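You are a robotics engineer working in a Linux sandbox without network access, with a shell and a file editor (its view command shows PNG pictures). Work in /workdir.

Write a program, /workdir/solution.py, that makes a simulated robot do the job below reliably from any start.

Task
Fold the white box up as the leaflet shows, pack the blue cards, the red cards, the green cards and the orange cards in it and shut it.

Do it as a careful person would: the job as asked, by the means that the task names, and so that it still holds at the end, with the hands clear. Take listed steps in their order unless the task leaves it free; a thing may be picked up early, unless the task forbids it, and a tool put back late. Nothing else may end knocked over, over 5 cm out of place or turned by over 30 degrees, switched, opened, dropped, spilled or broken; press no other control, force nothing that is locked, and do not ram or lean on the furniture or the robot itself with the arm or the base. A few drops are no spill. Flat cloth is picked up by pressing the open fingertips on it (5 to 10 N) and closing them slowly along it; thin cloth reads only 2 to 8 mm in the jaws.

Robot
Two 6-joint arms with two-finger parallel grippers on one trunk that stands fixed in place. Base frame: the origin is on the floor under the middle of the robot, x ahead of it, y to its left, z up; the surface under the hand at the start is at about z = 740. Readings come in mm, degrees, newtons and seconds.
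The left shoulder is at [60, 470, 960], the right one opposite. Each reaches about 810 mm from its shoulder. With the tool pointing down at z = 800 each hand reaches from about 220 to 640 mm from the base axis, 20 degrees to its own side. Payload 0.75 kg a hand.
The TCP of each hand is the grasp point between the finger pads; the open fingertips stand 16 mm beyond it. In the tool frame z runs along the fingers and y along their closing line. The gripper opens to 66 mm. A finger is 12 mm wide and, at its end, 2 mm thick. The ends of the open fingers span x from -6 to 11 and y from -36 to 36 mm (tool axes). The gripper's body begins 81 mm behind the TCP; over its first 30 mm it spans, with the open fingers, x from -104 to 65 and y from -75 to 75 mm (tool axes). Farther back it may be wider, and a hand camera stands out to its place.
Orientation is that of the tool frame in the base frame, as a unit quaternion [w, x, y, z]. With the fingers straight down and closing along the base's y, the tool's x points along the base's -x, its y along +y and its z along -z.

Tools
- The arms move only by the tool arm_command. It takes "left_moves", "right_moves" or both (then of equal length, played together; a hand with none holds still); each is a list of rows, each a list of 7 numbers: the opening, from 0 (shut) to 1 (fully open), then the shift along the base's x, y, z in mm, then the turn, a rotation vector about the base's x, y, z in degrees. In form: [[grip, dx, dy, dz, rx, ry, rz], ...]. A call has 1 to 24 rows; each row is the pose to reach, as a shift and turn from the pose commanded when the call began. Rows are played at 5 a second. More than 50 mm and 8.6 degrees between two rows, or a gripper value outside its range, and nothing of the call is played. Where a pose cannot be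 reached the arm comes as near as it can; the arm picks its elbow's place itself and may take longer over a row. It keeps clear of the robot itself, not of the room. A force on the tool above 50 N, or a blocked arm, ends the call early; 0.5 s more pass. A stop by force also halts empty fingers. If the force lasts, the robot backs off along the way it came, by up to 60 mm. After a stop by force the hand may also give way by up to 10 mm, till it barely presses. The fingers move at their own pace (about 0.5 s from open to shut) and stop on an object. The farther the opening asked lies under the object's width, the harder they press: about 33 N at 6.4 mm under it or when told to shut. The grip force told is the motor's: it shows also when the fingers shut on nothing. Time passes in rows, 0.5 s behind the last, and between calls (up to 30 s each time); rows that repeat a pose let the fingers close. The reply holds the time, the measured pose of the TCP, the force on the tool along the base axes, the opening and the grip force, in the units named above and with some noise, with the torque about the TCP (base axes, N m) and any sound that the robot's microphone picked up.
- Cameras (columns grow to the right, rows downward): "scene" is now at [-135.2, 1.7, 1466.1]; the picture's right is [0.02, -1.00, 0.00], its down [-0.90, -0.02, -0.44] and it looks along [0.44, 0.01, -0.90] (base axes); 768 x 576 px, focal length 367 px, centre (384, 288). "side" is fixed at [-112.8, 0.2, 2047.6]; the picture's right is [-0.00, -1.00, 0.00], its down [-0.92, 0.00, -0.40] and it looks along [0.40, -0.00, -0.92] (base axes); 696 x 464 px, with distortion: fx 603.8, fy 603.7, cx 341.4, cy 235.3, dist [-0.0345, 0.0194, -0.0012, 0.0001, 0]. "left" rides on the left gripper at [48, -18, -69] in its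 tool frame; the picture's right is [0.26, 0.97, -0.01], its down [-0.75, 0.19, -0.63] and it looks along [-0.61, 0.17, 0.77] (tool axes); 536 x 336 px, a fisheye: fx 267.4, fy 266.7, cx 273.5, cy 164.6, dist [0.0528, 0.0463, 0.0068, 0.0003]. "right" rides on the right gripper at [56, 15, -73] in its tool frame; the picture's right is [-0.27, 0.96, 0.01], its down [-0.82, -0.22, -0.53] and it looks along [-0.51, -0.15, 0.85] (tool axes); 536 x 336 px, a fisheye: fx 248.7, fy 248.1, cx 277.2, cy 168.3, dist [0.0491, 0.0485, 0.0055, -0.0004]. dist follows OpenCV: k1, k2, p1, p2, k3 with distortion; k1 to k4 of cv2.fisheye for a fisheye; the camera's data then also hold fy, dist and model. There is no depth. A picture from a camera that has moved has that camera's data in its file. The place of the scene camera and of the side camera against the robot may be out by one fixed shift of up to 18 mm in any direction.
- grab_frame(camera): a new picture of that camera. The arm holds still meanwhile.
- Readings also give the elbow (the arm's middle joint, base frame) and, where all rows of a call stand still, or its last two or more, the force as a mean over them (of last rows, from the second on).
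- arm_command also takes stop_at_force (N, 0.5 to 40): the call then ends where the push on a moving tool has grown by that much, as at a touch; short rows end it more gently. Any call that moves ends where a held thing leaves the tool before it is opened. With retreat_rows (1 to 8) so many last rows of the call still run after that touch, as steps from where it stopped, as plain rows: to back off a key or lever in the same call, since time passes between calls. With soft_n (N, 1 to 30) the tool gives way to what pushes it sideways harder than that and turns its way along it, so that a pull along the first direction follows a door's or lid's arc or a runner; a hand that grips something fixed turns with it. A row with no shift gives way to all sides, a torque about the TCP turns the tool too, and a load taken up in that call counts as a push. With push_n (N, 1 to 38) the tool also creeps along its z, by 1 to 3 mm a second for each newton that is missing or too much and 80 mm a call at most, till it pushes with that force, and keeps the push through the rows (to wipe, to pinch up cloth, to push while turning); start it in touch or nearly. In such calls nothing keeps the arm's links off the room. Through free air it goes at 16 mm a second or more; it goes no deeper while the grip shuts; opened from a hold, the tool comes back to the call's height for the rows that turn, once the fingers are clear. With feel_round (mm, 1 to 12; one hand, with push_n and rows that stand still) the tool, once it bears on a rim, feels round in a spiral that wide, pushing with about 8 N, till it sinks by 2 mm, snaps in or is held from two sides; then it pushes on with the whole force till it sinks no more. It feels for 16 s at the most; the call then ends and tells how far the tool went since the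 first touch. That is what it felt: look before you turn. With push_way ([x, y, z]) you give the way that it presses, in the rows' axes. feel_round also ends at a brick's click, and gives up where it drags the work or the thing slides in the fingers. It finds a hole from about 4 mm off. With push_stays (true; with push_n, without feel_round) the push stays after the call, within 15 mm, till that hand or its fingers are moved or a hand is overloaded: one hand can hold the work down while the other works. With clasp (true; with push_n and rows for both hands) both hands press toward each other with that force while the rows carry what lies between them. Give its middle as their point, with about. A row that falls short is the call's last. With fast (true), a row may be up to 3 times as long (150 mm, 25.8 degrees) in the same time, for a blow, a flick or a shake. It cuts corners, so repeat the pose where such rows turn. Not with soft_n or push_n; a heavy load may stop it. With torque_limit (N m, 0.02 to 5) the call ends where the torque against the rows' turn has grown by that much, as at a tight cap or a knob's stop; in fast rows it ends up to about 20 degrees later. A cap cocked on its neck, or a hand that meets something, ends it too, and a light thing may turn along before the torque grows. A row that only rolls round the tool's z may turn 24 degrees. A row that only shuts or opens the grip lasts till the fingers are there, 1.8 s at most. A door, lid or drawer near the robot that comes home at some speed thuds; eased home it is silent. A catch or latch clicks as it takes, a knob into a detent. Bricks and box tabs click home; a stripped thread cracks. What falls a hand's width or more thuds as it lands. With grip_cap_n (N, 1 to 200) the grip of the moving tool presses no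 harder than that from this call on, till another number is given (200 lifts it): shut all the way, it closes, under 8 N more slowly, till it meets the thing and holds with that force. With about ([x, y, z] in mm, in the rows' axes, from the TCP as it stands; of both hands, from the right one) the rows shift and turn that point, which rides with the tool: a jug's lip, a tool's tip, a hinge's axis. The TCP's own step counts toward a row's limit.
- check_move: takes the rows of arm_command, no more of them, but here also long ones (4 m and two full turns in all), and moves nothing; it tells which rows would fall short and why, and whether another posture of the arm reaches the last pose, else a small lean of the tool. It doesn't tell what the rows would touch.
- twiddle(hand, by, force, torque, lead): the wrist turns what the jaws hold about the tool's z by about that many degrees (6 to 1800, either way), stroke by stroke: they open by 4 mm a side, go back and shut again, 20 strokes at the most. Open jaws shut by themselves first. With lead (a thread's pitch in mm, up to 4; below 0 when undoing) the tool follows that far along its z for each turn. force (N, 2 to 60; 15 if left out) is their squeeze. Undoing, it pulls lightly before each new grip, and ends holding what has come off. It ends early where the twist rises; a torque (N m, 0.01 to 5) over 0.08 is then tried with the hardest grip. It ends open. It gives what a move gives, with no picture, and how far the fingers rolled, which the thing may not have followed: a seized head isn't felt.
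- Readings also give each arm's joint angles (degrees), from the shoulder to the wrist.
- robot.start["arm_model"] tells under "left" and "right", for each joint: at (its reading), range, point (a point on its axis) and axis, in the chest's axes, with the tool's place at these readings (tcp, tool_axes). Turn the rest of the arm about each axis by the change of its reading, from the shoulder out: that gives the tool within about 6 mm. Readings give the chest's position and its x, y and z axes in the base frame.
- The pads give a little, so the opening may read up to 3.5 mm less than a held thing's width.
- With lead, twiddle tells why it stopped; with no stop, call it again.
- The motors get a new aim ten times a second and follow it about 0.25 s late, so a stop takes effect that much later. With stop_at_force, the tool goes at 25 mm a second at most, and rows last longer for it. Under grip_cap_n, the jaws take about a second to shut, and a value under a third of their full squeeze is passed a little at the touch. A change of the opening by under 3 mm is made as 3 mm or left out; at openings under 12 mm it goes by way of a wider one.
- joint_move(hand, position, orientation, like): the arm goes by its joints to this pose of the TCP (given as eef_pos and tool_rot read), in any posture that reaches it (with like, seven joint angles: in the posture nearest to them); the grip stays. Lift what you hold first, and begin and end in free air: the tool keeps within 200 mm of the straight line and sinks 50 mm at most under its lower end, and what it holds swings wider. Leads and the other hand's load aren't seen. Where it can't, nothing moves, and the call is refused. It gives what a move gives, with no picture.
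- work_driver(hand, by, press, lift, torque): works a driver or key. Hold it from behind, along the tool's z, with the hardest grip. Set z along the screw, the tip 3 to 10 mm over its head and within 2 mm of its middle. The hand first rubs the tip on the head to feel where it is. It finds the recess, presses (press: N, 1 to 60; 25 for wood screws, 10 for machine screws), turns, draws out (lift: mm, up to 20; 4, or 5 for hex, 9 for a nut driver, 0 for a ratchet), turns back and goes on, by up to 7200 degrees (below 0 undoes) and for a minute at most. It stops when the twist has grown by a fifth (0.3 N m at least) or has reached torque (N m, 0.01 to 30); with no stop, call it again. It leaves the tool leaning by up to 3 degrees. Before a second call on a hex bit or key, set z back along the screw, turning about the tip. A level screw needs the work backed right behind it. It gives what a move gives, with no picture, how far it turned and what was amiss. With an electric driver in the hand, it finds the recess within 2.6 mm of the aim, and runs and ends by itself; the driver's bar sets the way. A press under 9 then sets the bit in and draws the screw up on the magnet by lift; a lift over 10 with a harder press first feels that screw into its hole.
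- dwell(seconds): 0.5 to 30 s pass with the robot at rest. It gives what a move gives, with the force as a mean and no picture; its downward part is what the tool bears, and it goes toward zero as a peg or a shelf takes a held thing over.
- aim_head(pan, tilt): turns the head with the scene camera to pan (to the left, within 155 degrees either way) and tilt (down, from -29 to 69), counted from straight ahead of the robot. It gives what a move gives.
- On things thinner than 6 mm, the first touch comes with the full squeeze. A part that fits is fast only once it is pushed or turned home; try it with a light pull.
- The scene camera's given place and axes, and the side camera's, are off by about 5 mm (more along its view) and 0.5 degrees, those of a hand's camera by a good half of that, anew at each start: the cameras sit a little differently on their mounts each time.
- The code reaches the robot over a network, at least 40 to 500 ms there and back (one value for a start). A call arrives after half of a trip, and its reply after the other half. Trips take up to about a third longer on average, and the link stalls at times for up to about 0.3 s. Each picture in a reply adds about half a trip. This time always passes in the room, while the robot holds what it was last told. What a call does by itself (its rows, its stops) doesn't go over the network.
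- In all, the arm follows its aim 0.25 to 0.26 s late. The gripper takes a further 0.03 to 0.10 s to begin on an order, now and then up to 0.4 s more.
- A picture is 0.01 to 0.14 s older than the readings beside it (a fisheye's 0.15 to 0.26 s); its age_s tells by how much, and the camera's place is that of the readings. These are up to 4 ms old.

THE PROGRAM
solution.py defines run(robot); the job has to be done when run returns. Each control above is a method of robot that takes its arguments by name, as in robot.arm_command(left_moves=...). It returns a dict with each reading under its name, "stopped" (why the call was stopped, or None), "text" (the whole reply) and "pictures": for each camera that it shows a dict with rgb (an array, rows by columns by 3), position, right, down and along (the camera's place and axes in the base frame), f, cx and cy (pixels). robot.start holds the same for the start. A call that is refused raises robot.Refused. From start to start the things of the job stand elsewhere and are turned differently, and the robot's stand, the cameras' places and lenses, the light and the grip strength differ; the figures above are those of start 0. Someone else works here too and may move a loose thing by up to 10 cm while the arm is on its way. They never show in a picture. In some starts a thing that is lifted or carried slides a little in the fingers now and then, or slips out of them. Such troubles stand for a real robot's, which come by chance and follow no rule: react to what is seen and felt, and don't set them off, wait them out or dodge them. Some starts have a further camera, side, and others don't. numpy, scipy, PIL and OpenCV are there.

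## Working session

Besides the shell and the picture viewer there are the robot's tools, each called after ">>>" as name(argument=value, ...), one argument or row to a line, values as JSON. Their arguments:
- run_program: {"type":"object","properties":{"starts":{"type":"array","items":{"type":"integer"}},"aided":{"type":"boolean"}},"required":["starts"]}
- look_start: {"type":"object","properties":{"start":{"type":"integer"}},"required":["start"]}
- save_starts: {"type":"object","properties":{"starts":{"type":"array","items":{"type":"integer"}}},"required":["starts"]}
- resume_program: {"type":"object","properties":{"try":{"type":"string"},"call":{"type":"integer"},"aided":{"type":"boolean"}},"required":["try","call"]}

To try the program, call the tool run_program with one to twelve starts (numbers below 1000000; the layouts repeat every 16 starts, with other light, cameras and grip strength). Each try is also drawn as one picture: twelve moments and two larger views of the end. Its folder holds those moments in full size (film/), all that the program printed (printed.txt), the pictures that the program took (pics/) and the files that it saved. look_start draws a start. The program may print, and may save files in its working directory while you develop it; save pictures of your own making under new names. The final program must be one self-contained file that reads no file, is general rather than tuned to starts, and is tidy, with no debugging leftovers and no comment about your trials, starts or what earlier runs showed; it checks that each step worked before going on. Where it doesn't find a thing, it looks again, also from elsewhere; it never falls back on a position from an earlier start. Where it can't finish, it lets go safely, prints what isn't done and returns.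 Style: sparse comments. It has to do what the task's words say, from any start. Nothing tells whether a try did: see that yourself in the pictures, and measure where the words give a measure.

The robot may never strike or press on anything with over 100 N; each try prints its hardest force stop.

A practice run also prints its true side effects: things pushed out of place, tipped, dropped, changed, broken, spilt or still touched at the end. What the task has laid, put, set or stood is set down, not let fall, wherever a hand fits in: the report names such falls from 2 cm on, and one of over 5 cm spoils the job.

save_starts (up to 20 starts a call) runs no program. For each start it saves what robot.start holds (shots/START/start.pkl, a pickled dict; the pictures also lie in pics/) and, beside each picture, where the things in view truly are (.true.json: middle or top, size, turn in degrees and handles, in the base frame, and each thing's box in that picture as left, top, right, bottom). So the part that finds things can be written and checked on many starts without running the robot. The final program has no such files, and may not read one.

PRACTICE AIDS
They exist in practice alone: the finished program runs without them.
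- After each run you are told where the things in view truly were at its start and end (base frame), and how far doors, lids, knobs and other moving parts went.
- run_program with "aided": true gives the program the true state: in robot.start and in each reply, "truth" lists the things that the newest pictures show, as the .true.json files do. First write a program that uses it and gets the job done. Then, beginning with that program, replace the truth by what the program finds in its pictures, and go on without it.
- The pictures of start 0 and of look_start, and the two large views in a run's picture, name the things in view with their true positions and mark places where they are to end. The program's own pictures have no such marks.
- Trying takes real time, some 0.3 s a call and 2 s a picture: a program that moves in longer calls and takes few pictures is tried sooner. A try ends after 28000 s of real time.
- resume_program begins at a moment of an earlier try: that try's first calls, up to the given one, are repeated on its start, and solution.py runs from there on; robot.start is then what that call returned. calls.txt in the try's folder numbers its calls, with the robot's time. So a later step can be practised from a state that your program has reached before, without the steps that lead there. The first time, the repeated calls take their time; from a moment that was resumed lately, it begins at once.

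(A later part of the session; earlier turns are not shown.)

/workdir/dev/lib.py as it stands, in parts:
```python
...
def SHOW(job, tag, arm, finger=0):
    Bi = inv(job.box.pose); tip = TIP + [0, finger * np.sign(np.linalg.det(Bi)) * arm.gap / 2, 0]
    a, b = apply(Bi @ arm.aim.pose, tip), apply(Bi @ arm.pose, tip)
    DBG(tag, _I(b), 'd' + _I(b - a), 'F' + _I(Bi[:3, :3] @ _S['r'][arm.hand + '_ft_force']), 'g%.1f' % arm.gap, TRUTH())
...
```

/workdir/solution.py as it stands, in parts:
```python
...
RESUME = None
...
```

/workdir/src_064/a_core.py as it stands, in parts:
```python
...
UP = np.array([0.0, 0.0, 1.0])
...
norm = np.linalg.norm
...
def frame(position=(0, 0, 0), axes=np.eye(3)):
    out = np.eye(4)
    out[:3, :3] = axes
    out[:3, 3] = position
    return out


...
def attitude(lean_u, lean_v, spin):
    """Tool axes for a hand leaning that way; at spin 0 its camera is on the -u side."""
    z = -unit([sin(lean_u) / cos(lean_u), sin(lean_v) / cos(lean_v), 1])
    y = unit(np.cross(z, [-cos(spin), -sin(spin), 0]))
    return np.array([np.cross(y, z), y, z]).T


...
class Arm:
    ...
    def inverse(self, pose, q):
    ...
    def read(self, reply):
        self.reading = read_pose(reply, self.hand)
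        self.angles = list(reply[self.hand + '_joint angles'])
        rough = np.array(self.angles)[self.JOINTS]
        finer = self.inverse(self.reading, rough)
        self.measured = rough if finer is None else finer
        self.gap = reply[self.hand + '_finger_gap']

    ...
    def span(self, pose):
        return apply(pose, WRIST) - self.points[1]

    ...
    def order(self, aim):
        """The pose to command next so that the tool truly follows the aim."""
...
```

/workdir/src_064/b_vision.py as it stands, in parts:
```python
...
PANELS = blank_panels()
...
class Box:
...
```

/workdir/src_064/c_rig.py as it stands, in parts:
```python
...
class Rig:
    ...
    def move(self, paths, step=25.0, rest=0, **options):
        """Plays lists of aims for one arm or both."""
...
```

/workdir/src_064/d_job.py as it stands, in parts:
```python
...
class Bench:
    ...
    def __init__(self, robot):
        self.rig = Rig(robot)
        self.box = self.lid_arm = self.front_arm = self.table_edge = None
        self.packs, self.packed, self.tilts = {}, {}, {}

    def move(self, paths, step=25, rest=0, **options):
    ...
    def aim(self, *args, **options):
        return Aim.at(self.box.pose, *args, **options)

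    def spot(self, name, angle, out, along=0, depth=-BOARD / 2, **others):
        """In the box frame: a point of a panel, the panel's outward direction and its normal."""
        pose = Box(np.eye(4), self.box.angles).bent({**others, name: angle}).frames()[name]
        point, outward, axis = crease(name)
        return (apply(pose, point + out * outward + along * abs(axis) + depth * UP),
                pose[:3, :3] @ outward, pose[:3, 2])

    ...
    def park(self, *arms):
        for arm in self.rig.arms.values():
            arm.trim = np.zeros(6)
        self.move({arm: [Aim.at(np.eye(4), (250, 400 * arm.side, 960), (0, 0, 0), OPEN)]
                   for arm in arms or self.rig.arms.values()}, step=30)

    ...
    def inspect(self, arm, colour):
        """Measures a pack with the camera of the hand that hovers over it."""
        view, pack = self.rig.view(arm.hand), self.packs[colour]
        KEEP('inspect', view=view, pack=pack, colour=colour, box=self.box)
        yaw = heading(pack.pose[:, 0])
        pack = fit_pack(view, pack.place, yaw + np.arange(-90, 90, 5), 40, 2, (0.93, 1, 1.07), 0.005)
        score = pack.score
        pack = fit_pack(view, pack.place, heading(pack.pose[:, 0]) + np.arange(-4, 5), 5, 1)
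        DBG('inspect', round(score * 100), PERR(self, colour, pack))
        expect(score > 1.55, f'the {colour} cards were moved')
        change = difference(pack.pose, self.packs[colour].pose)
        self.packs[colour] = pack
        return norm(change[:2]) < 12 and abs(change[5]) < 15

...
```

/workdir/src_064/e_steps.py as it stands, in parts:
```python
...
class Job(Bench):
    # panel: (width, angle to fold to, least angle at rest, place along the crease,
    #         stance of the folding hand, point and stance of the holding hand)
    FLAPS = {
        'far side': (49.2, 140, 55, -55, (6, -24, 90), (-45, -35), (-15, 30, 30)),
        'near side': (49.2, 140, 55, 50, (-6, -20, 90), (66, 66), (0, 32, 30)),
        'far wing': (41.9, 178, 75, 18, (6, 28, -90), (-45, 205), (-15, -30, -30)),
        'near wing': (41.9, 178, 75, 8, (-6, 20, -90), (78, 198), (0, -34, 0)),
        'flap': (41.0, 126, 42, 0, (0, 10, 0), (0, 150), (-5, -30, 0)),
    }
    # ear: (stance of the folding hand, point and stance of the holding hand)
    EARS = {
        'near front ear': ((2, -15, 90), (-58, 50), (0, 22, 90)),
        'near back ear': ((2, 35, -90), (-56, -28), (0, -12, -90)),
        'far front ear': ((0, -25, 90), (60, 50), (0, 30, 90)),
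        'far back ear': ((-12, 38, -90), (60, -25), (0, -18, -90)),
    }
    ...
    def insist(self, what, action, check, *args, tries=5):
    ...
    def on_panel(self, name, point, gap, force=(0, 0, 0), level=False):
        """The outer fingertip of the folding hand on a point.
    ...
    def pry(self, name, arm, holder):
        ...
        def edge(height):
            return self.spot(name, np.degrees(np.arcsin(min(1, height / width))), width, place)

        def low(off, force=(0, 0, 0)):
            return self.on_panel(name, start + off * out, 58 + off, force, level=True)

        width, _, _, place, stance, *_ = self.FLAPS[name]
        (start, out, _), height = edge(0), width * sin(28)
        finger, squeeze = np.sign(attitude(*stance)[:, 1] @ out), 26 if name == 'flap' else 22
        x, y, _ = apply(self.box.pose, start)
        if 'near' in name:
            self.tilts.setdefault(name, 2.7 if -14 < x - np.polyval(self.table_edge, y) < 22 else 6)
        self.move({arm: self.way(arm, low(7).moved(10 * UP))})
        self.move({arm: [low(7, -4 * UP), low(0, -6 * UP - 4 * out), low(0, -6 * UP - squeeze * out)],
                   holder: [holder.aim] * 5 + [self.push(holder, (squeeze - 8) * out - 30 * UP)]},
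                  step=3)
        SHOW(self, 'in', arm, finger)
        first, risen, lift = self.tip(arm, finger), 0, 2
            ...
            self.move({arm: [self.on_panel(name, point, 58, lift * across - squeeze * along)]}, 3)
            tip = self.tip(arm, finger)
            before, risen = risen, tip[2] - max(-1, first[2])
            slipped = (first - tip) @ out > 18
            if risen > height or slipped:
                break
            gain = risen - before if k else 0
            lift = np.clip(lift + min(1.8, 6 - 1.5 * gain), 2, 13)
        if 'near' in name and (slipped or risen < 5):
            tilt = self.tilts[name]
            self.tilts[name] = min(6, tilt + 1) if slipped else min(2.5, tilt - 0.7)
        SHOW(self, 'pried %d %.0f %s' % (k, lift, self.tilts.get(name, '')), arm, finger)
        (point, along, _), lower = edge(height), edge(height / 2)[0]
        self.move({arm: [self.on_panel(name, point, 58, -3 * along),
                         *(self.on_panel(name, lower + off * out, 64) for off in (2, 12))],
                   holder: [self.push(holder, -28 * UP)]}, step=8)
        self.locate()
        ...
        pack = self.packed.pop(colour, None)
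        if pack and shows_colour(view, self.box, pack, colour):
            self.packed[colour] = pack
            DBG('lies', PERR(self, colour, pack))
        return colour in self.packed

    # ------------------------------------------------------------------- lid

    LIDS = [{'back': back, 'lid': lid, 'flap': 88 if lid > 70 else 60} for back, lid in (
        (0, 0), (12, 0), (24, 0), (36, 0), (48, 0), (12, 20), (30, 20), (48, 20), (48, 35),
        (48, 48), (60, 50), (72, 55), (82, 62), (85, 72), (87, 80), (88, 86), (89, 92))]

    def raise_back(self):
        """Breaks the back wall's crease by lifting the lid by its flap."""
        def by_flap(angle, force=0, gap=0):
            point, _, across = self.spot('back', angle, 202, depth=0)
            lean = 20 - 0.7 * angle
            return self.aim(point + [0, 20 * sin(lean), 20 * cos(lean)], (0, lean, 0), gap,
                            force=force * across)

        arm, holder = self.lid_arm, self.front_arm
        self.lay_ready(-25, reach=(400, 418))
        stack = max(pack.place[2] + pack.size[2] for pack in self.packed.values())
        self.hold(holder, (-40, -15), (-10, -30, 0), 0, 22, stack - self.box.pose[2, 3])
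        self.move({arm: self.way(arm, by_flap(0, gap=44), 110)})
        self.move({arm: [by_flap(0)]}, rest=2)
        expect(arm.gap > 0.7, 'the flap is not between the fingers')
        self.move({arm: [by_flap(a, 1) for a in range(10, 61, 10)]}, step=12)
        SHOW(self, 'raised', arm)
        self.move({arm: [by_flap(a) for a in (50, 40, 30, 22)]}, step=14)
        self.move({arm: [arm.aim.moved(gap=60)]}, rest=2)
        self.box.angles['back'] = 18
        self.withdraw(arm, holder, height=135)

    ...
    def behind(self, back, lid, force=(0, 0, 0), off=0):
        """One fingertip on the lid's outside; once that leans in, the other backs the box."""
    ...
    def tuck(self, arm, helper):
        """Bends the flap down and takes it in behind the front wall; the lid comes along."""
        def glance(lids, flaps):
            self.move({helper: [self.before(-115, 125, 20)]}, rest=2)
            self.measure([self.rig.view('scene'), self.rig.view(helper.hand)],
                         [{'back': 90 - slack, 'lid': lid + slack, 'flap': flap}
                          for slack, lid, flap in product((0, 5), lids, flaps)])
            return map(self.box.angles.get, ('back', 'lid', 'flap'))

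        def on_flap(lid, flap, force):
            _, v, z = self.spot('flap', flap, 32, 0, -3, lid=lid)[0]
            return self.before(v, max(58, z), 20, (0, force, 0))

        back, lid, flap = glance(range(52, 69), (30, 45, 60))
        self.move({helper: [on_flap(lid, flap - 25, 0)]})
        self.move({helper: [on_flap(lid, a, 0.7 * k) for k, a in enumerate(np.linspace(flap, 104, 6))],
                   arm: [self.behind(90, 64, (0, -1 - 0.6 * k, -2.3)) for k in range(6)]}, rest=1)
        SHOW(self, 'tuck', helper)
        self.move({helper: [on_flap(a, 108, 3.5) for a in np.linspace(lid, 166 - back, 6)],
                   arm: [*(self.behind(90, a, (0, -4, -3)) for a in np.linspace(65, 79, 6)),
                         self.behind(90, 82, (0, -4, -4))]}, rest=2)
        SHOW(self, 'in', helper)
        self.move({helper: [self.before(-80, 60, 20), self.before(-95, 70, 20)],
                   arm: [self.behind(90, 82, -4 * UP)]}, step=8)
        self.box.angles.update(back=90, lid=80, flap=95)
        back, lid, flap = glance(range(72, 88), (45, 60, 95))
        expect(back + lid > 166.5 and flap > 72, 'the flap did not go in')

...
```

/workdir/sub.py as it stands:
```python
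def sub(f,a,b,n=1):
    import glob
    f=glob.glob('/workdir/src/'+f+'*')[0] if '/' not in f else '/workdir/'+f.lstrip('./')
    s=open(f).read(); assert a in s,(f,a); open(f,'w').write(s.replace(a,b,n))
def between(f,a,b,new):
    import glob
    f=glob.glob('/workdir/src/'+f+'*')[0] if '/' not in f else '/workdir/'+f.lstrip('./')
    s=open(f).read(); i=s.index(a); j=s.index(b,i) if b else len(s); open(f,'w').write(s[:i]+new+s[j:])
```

View /workdir/pics/a.png

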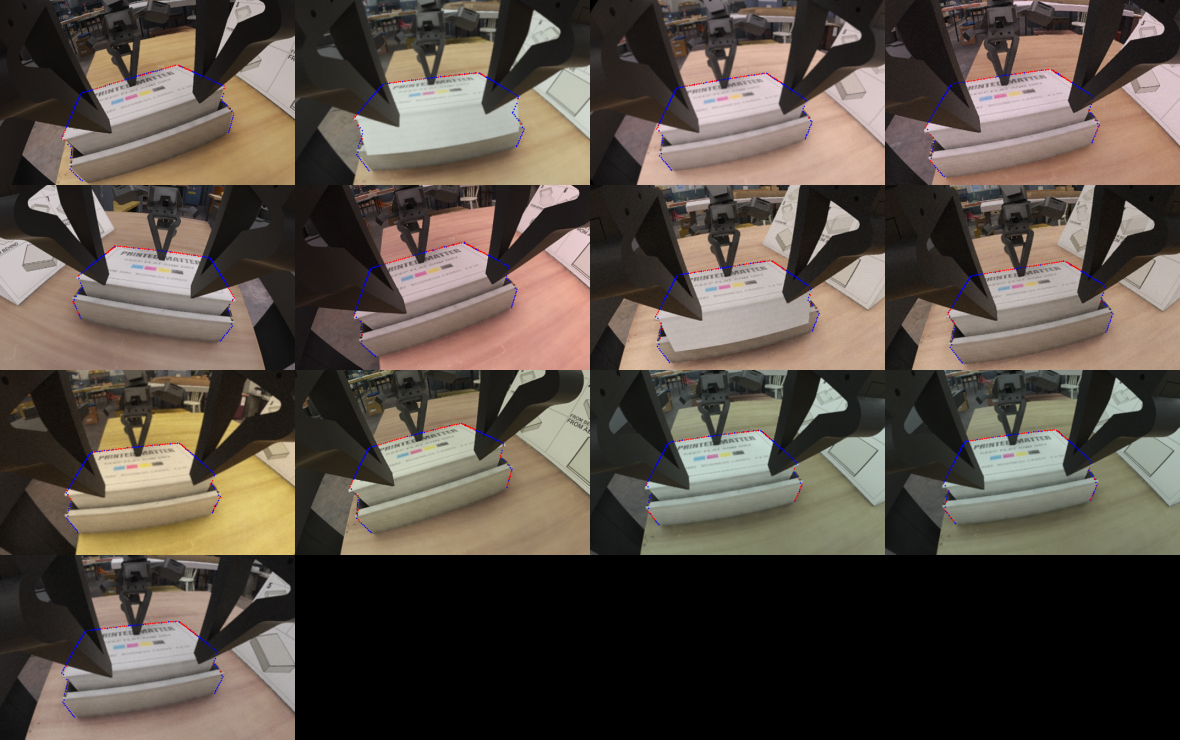

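```bash
cd /workdir && python3 - <<'E'
from sub import *
sub('e_',"""                         [{'back': 90 - slack, 'lid': lid + slack, 'flap': flap}
                          for slack, lid, flap in product((0, 5), lids, flaps)])
""","""                         [{'back': 90 - a, 'lid': lid + a} for a in (0, 5) for lid in lids],
                         [{'flap': flap} for flap in flaps])
""")
sub('e_',"glance(range(52, 69), (30, 45, 60))","glance(range(48, 69), range(30, 71, 5))")
sub('e_',"glance(range(72, 88), (45, 60, 95))","glance(range(72, 88), (40, 50, 55, 60, 95))")
sub('e_',"self.spot('flap', flap, 32, 0","self.spot('flap', flap, 36, 0")
between('e_',"        self.move({helper: [on_flap(lid, flap - 25, 0)]})","        SHOW(self, 'in', helper)","""        ajar = back + lid - 86
        self.move({helper: [on_flap(lid, flap - 25, 0)]})
        self.move({helper: [*map(on_flap, [lid] * 6, np.linspace(flap, 104, 6), np.arange(0, 4, 0.7))],
                   arm: [self.behind(90, ajar, (0, -1 - 0.6 * k, -2)) for k in range(6)]}, rest=1)
        SHOW(self, 'tuck', helper)
        self.move({helper: [on_flap(a, 108, 3.5) for a in np.linspace(lid, 166 - back, 6)],
                   arm: [*(self.behind(90, a, (0, -4, -3)) for a in np.linspace(ajar, 79, 6)),
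                         self.behind(90, 82, (0, -4, -4))]}, rest=2)
""")
between('e_',"    LIDS = [","    def raise_back","""    LIDS = [{'back': back, 'lid': lid, 'flap': 90 if lid > 70 else 60} for back, lid in (
        *product(range(0, 49, 8), (0, 20, 35)), *product(range(44, 77, 8), range(44, 61, 4)),
        (82, 62), (86, 76), (87, 80), (87, 84), (88, 88), (88, 93))]

""")
sub('d_',"score > 1.55,","score > 1.35,")
sub('d_',"self.packs, self.packed, self.tilts = {}, {}, {}","self.packs, self.packed, self.tilts = {}, {}, {}\n        self.slips = dict.fromkeys(PANELS, 0)")
sub('e_',"""        finger, squeeze = np.sign(attitude(*stance)[:, 1] @ out), 26 if name == 'flap' else 22
""","""        finger = np.sign(attitude(*stance)[:, 1] @ out)
        squeeze = (22 if 'far' in name else 26) + 3.5 * min(2, self.slips[name])
""")
sub('e_',"""        if 'near' in name and (slipped or risen < 5):""","""        self.slips[name] += slipped
        if 'near' in name and (slipped or risen < 5):""")
sub('./dry',"job.park(); RESUME","job.slips=dict.fromkeys(PANELS,int(os.environ.get('SLIPS',0))); job.park(); RESUME")
E
./build all; ./dry | grep -v lim;  SLIPS=2 ./dry | grep -v lim
```

```text
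40 ['l', 'r'] nearside fold_flap:16>pry:16 {'hands': 5}
41 ['r'] nearside fold_flap:16>pry:23 {'hands': 4}
42 ['r'] nearside fold_flap:16>pry:23 {'hands': 4}
43 ['r'] nearside fold_flap:16>pry:23 {'hands': 5}
44 ['r'] nearside fold_flap:16>pry:23 {'hands': 6}
164 ['l', 'r'] locking lock_front:6>flatten:9>work_against:8 {'hands': 17}
165 ['r'] locking lock_front:6>flatten:14 {'hands': 17}
234 ['l'] nearwing fold_flap:16>pry:23 {'hands': 6}
235 ['l'] nearwing fold_flap:16>pry:23 {'hands': 7}
236 ['l'] nearwing fold_flap:16>pry:23 {'hands': 9}
DONE
dry ok: 349 moves, 898 s
40 ['l', 'r'] nearside fold_flap:16>pry:16 {'hands': 3}
41 ['r'] nearside fold_flap:16>pry:23 {'hands': 1}
42 ['r'] nearside fold_flap:16>pry:23 {'hands': 2}
43 ['r'] nearside fold_flap:16>pry:23 {'hands': 2}
44 ['r'] nearside fold_flap:16>pry:23 {'hands': 0}
45 ['l', 'r'] nearside fold_flap:16>pry:37 {'hands': 9}
164 ['l', 'r'] locking lock_front:6>flatten:9>work_against:8 {'hands': 17}
165 ['r'] locking lock_front:6>flatten:14 {'hands': 17}
234 ['l'] nearwing fold_flap:16>pry:23 {'hands': 3}
235 ['l'] nearwing fold_flap:16>pry:23 {'hands': 4}
236 ['l'] nearwing fold_flap:16>pry:23 {'hands': 3}
247 ['l', 'r'] flap fold_flap:16>pry:16 {'hands': 3}
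248 ['l'] flap fold_flap:16>pry:23 {'hands': 3}
249 ['l'] flap fold_flap:16>pry:23 {'hands': 5}
250 ['l'] flap fold_flap:16>pry:23 {'hands': 3}
DONE
dry ok: 349 moves, 900 s
```

```bash
cd /workdir && cat > dev/t42.py <<'E'
import sys,os; src=open('/workdir/dry').read(); sys.argv=sys.argv[:1]; exec(src[:src.index('rec={h')])
from itertools import product
def ev(name,bx,place,stance,hp,hs,sq=33):
    job.box=Box(frame((*bx,742))); W=job.FLAPS[name][0]; Job.FLAPS[name]=(*job.FLAPS[name][:3],place,stance,hp,hs)
    arm,holder=[job.front_arm,job.lid_arm][::1 if 'side' in name else -1]
    _,out,_=job.spot(name,0,W,place); h=job.aim((*hp,3),hs,0,force=(sq-8)*out-30*UP); R=[];lim=[];tr=[]
    def cmd(a,aim):
        a.q=a.inverse(aim.pose,a.home); p=a.order(aim)
        for x in(p,aim.pose):
            q=a.inverse(x,a.q); R.append(norm(a.span(x))); lim.append(min((q-a.limits[:,0])[[0,1,3,4,5]].min(),(a.limits[:,1]-q).min(),q[4]-8))
        C=cloud(a,aim.pose,aim.gap),cloud(a,p,aim.gap); tr.extend(np.maximum(c[:,0]-187,c[:,2]-860).min() for c in C); tr.append(C[0][NF:,2].min()-742-45); return C
    try:
        H=cmd(holder,h); d=[]
        for ang in (0,20):
            p,al,ac=job.spot(name,ang,W,place); A=cmd(arm,job.on_panel(name,p,58,(6 if ang else -6)*ac-sq*al)); d.append([cKDTree(A[1]).query(H[j])[0].min() for j in(0,1)])
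    except Exception as e: return None
    return [int(x) for x in (*np.min(d,0),max(R),min(lim),min(tr))]
for name,bx,opts in (
 ('near side',(420,-75),[(50,),[(-6,l,90) for l in(-20,-26,-32)],[(66,66),(85,66)],[(u,v,s) for u in(0,8) for v in(32,38) for s in(0,30,60,90)]]),
 ('near wing',(402,-170),[(8,),[(-6,l,-90) for l in(20,26,32)],[(78,198)],[(u,v,s) for u in(0,6) for v in(-34,-28) for s in(0,-30,-60,-90)]]),
 ('flap',(402,-170),[(0,),[(0,l,0) for l in(10,14)],[(0,150),(0,140)],[(-5,v,0) for v in(-30,-36)]])):
    O=[(ev(name,bx,*o),o[1:]) for o in product(*opts)]; O=[o for o in O if o[0] and o[0][2]<582 and o[0][3]>3]
    print(name)
    for st in opts[1]:
        for o in sorted([o for o in O if o[1][0]==st],key=lambda o:-o[0][1])[:3]: print('  ',*o)
print(ev('near side',(420,-75),50,(-6,-20,90),(66,66),(0,32,30),22),ev('near wing',(402,-170),8,(-6,20,-90),(78,198),(0,-34,0),22))
E
python3 dev/t42.py
```

```text
near side
   [56, 13, 552, 7, -10] ((-6, -20, 90), (66, 66), (0, 38, 30))
   [51, 12, 553, 6, -7] ((-6, -20, 90), (66, 66), (0, 38, 0))
   [61, 9, 550, 7, -30] ((-6, -20, 90), (66, 66), (0, 38, 60))
   [58, 13, 552, 4, -10] ((-6, -26, 90), (66, 66), (0, 38, 30))
   [56, 11, 553, 4, -7] ((-6, -26, 90), (66, 66), (0, 38, 0))
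   [74, 11, 565, 4, -30] ((-6, -26, 90), (85, 66), (0, 38, 60))
near wing
   [57, 6, 565, 4, -21] ((-6, 20, -90), (78, 198), (0, -34, -60))
   [46, 5, 563, 5, -23] ((-6, 20, -90), (78, 198), (0, -34, -90))
   [51, 3, 568, 4, 0] ((-6, 20, -90), (78, 198), (0, -34, 0))
flap
   [46, 19, 470, 18, -6] ((0, 10, 0), (0, 140), (-5, -36, 0))
   [36, 10, 470, 18, -6] ((0, 10, 0), (0, 150), (-5, -36, 0))
   [34, 7, 470, 19, 5] ((0, 10, 0), (0, 140), (-5, -30, 0))
   [54, 27, 460, 18, -6] ((0, 14, 0), (0, 140), (-5, -36, 0))
   [44, 17, 463, 18, -6] ((0, 14, 0), (0, 150), (-5, -36, 0))
   [42, 15, 468, 19, 5] ((0, 14, 0), (0, 140), (-5, -30, 0))
[54, 11, 562, 7, 0] [54, 14, 568, 5, 0]
```

```bash
cd /workdir && python3 - <<'E'
from sub import *
sub('e_',"(0, 10, 0), (0, 150), (-5, -30, 0))","(0, 12, 0), (0, 143), (-5, -31, 0))")
sub('e_',"(66, 66), (0, 32, 30))","(66, 66), (0, 35, 30))")
E
cat > dev/e27.py <<'E'
def main(job, resumed):
    job.slips = dict.fromkeys(PANELS, 2)
    job.insist('folding the near side', job.fold_flap, job.is_folded, 'near side', tries=1)
E
./build e27 064_start32:farside
```

```text
resume runs/064_start32 call 92
```

>>> resume_program(
  try="064_start32",
  call=92,
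  aided=true,
)

```text
start 32: the program ran to its end; ended at 210 s after 16 calls; force stops 0; side effects: none; picture: runs/065_start32/film.png
truly, at the start (base frame, mm): white box middle [396.0, -119.0, 742.0], turned -13.0 degrees; blue cards middle [296.0, -354.0, 750.0], turned 15.0 degrees; white box inside top [396.0, -117.0, 743.0], turned -13.0 degrees; red cards middle [373.0, 264.0, 750.0], turned -36.0 degrees; green cards middle [515.0, -391.0, 750.0], turned -160.0 degrees; orange cards middle [445.0, 348.0, 750.0], turned 169.0 degrees; white box left lid wing middle [327.0, 114.0, 742.0], turned to 0.0 degrees (shut 90.0, open 0.0); white box left back ear middle [293.0, 14.0, 742.0], turned to 0.0 degrees (shut 90.0, open 0.0); white box lid middle [444.0, 83.0, 742.0], turned to 0.0 degrees (shut 90.0, open 0.0); white box back wall middle [420.0, -16.0, 742.0], turned to -0.0 degrees (shut 90.0, open 0.0); white box lid flap middle [466.0, 177.0, 742.0], turned to 0.0 degrees (shut 90.0, open 0.0); white box left side middle [268.0, -89.0, 742.0], turned to 0.0 degrees (shut 90.0, open 0.0); white box right lid wing middle [562.0, 58.0, 742.0], turned to 0.0 degrees (shut 90.0, open 0.0); white box left front ear middle [243.0, -193.0, 742.0], turned to -0.0 degrees (shut 90.0, open 0.0); white box right back ear middle [548.0, -46.0, 742.0], turned to 0.0 degrees (shut 90.0, open 0.0); white box front wall middle [371.0, -222.0, 742.0], turned to -0.0 degrees (shut 90.0, open 0.0)
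truly, at the end (base frame, mm): white box middle [420.0, -79.0, 742.0], turned 0.0 degrees; blue cards middle [291.0, -374.0, 750.0], turned 0.0 degrees; white box inside top [420.0, -77.0, 743.0], turned 0.0 degrees; red cards middle [365.0, 292.0, 750.0], turned -29.0 degrees; green cards middle [515.0, -391.0, 750.0], turned -160.0 degrees; orange cards middle [445.0, 348.0, 750.0], turned 169.0 degrees; white box lid flap middle [422.0, 225.0, 742.0], turned to -0.0 degrees (shut 90.0, open 0.0); white box inner wall middle [419.0, -241.0, 742.0], turned to 0.0 degrees (shut 90.0, open 0.0); white box wall top middle [419.0, -213.0, 742.0], turned to 0.3 degrees (shut 90.0, open 0.0); white box front wall middle [419.0, -185.0, 742.0], turned to 0.1 degrees (shut 90.0, open 0.0); white box right front ear middle [535.0, -187.0, 765.0], turned to -0.2 degrees (shut 90.0, open 0.0); white box lid middle [421.0, 128.0, 742.0], turned to 0.0 degrees (shut 90.0, open 0.0); white box left front ear middle [288.0, -186.0, 742.0], turned to 0.0 degrees (shut 90.0, open 0.0); white box right lid wing middle [542.0, 131.0, 742.0], turned to 0.0 degrees (shut 90.0, open 0.0); white box left lid wing middle [300.0, 132.0, 742.0], turned to 0.0 degrees (shut 90.0, open 0.0); white box right side middle [535.0, -80.0, 765.0], turned to 68.5 degrees (shut 90.0, open 0.0)
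truly, parts that move: white box left lid wing turns from 90 (shut) to 0 (open) degrees: 0 at the start, 0 to 0 on the way, 0 at the end; white box left back ear turns from 90 (shut) to 0 (open) degrees: 0 at the start, 0 to 1.3 on the way, 1.3 at the end; white box lid turns from 90 (shut) to 0 (open) degrees: 0 at the start, 0 to 1.6 on the way, 0 at the end; white box back wall turns from 90 (shut) to 0 (open) degrees: -0 at the start, -0 to 0.9 on the way, 0 at the end; white box lid flap turns from 90 (shut) to 0 (open) degrees: 0 at the start, 0 to 0 on the way, -0 at the end; white box left side turns from 90 (shut) to 0 (open) degrees: 0 at the start, 0 to 0.1 on the way, 0.1 at the end; white box right lid wing turns from 90 (shut) to 0 (open) degrees: 0 at the start, 0 to 0 on the way, 0 at the end; white box left front ear turns from 90 (shut) to 0 (open) degrees: -0 at the start, -0 to -0 on the way, 0 at the end
folding the near side: stopped in row 10 (right hand): the arm was blocked (hand on something outside); the commanded pose is now the measured one
EXC
```

```bash
cd /workdir && ./lg; cp runs/064_start32/ck_farside.pkl runs/065_start32/; ./tr 065_start32 farside 96 104
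```

```text
## runs/065_start32 07:32
97   !! stopped in row 10 (right hand): the arm was blocked (hand on something outside); the comma []
99 TROUBLE folding the near side stopped in row 10 (right hand): the arm was blocked (hand on something outside); the commanded pose is now the measured one | (420 -79 742 0 0) Rside=68
108 look [96, 91, 87] err -0.1 -0.1 y0.1 | 
108 AGAIN folding the near side
108 Traceback (most recent call last):  line 1884, in run main(job, RESUME and RESUME[0])  line 1923, in main job.insist('folding the near side', job.fold_flap, job.is_folded, 'near side', tries=1)  line 1358, in insist raise Unfinished(what) <run_path>.Unfini
96  R(-131 50 17) g66 F(1 1 3) l(68 66 5) g0 F(6 -6 25) | (418 -79 742 0 0) Rside=69
97  R(-126 47 3) g65 F(-1 -2 3) L(56 65 6) g0 F(-4 3 4) | 
98  r(-126 49 3) g58 F(0 2 1) l(58 64 7) g0 F(-6 5 2) | (420 -79 742 0 0) 
99  r(-126 49 3) g58 F(-2 -3 3) l(57 64 7) g0 F(-7 6 2) | 
100  R(-126 49 3) g66 F(0 0 0) L(57 64 7) g0 F(-6 5 2) | 
101  R(-126 48 131) g66 F(1 0 -4) L(55 65 134) g0 F(-1 2 -3) | 
102  R(0 -208 161) g66 F(-6 -3 -1) l(55 65 134) g0 F(0 2 -3) | 
103  r(0 -208 161) g66 F(-5 -3 -2) L(1 339 161) g66 F(7 -4 -1) | 
```

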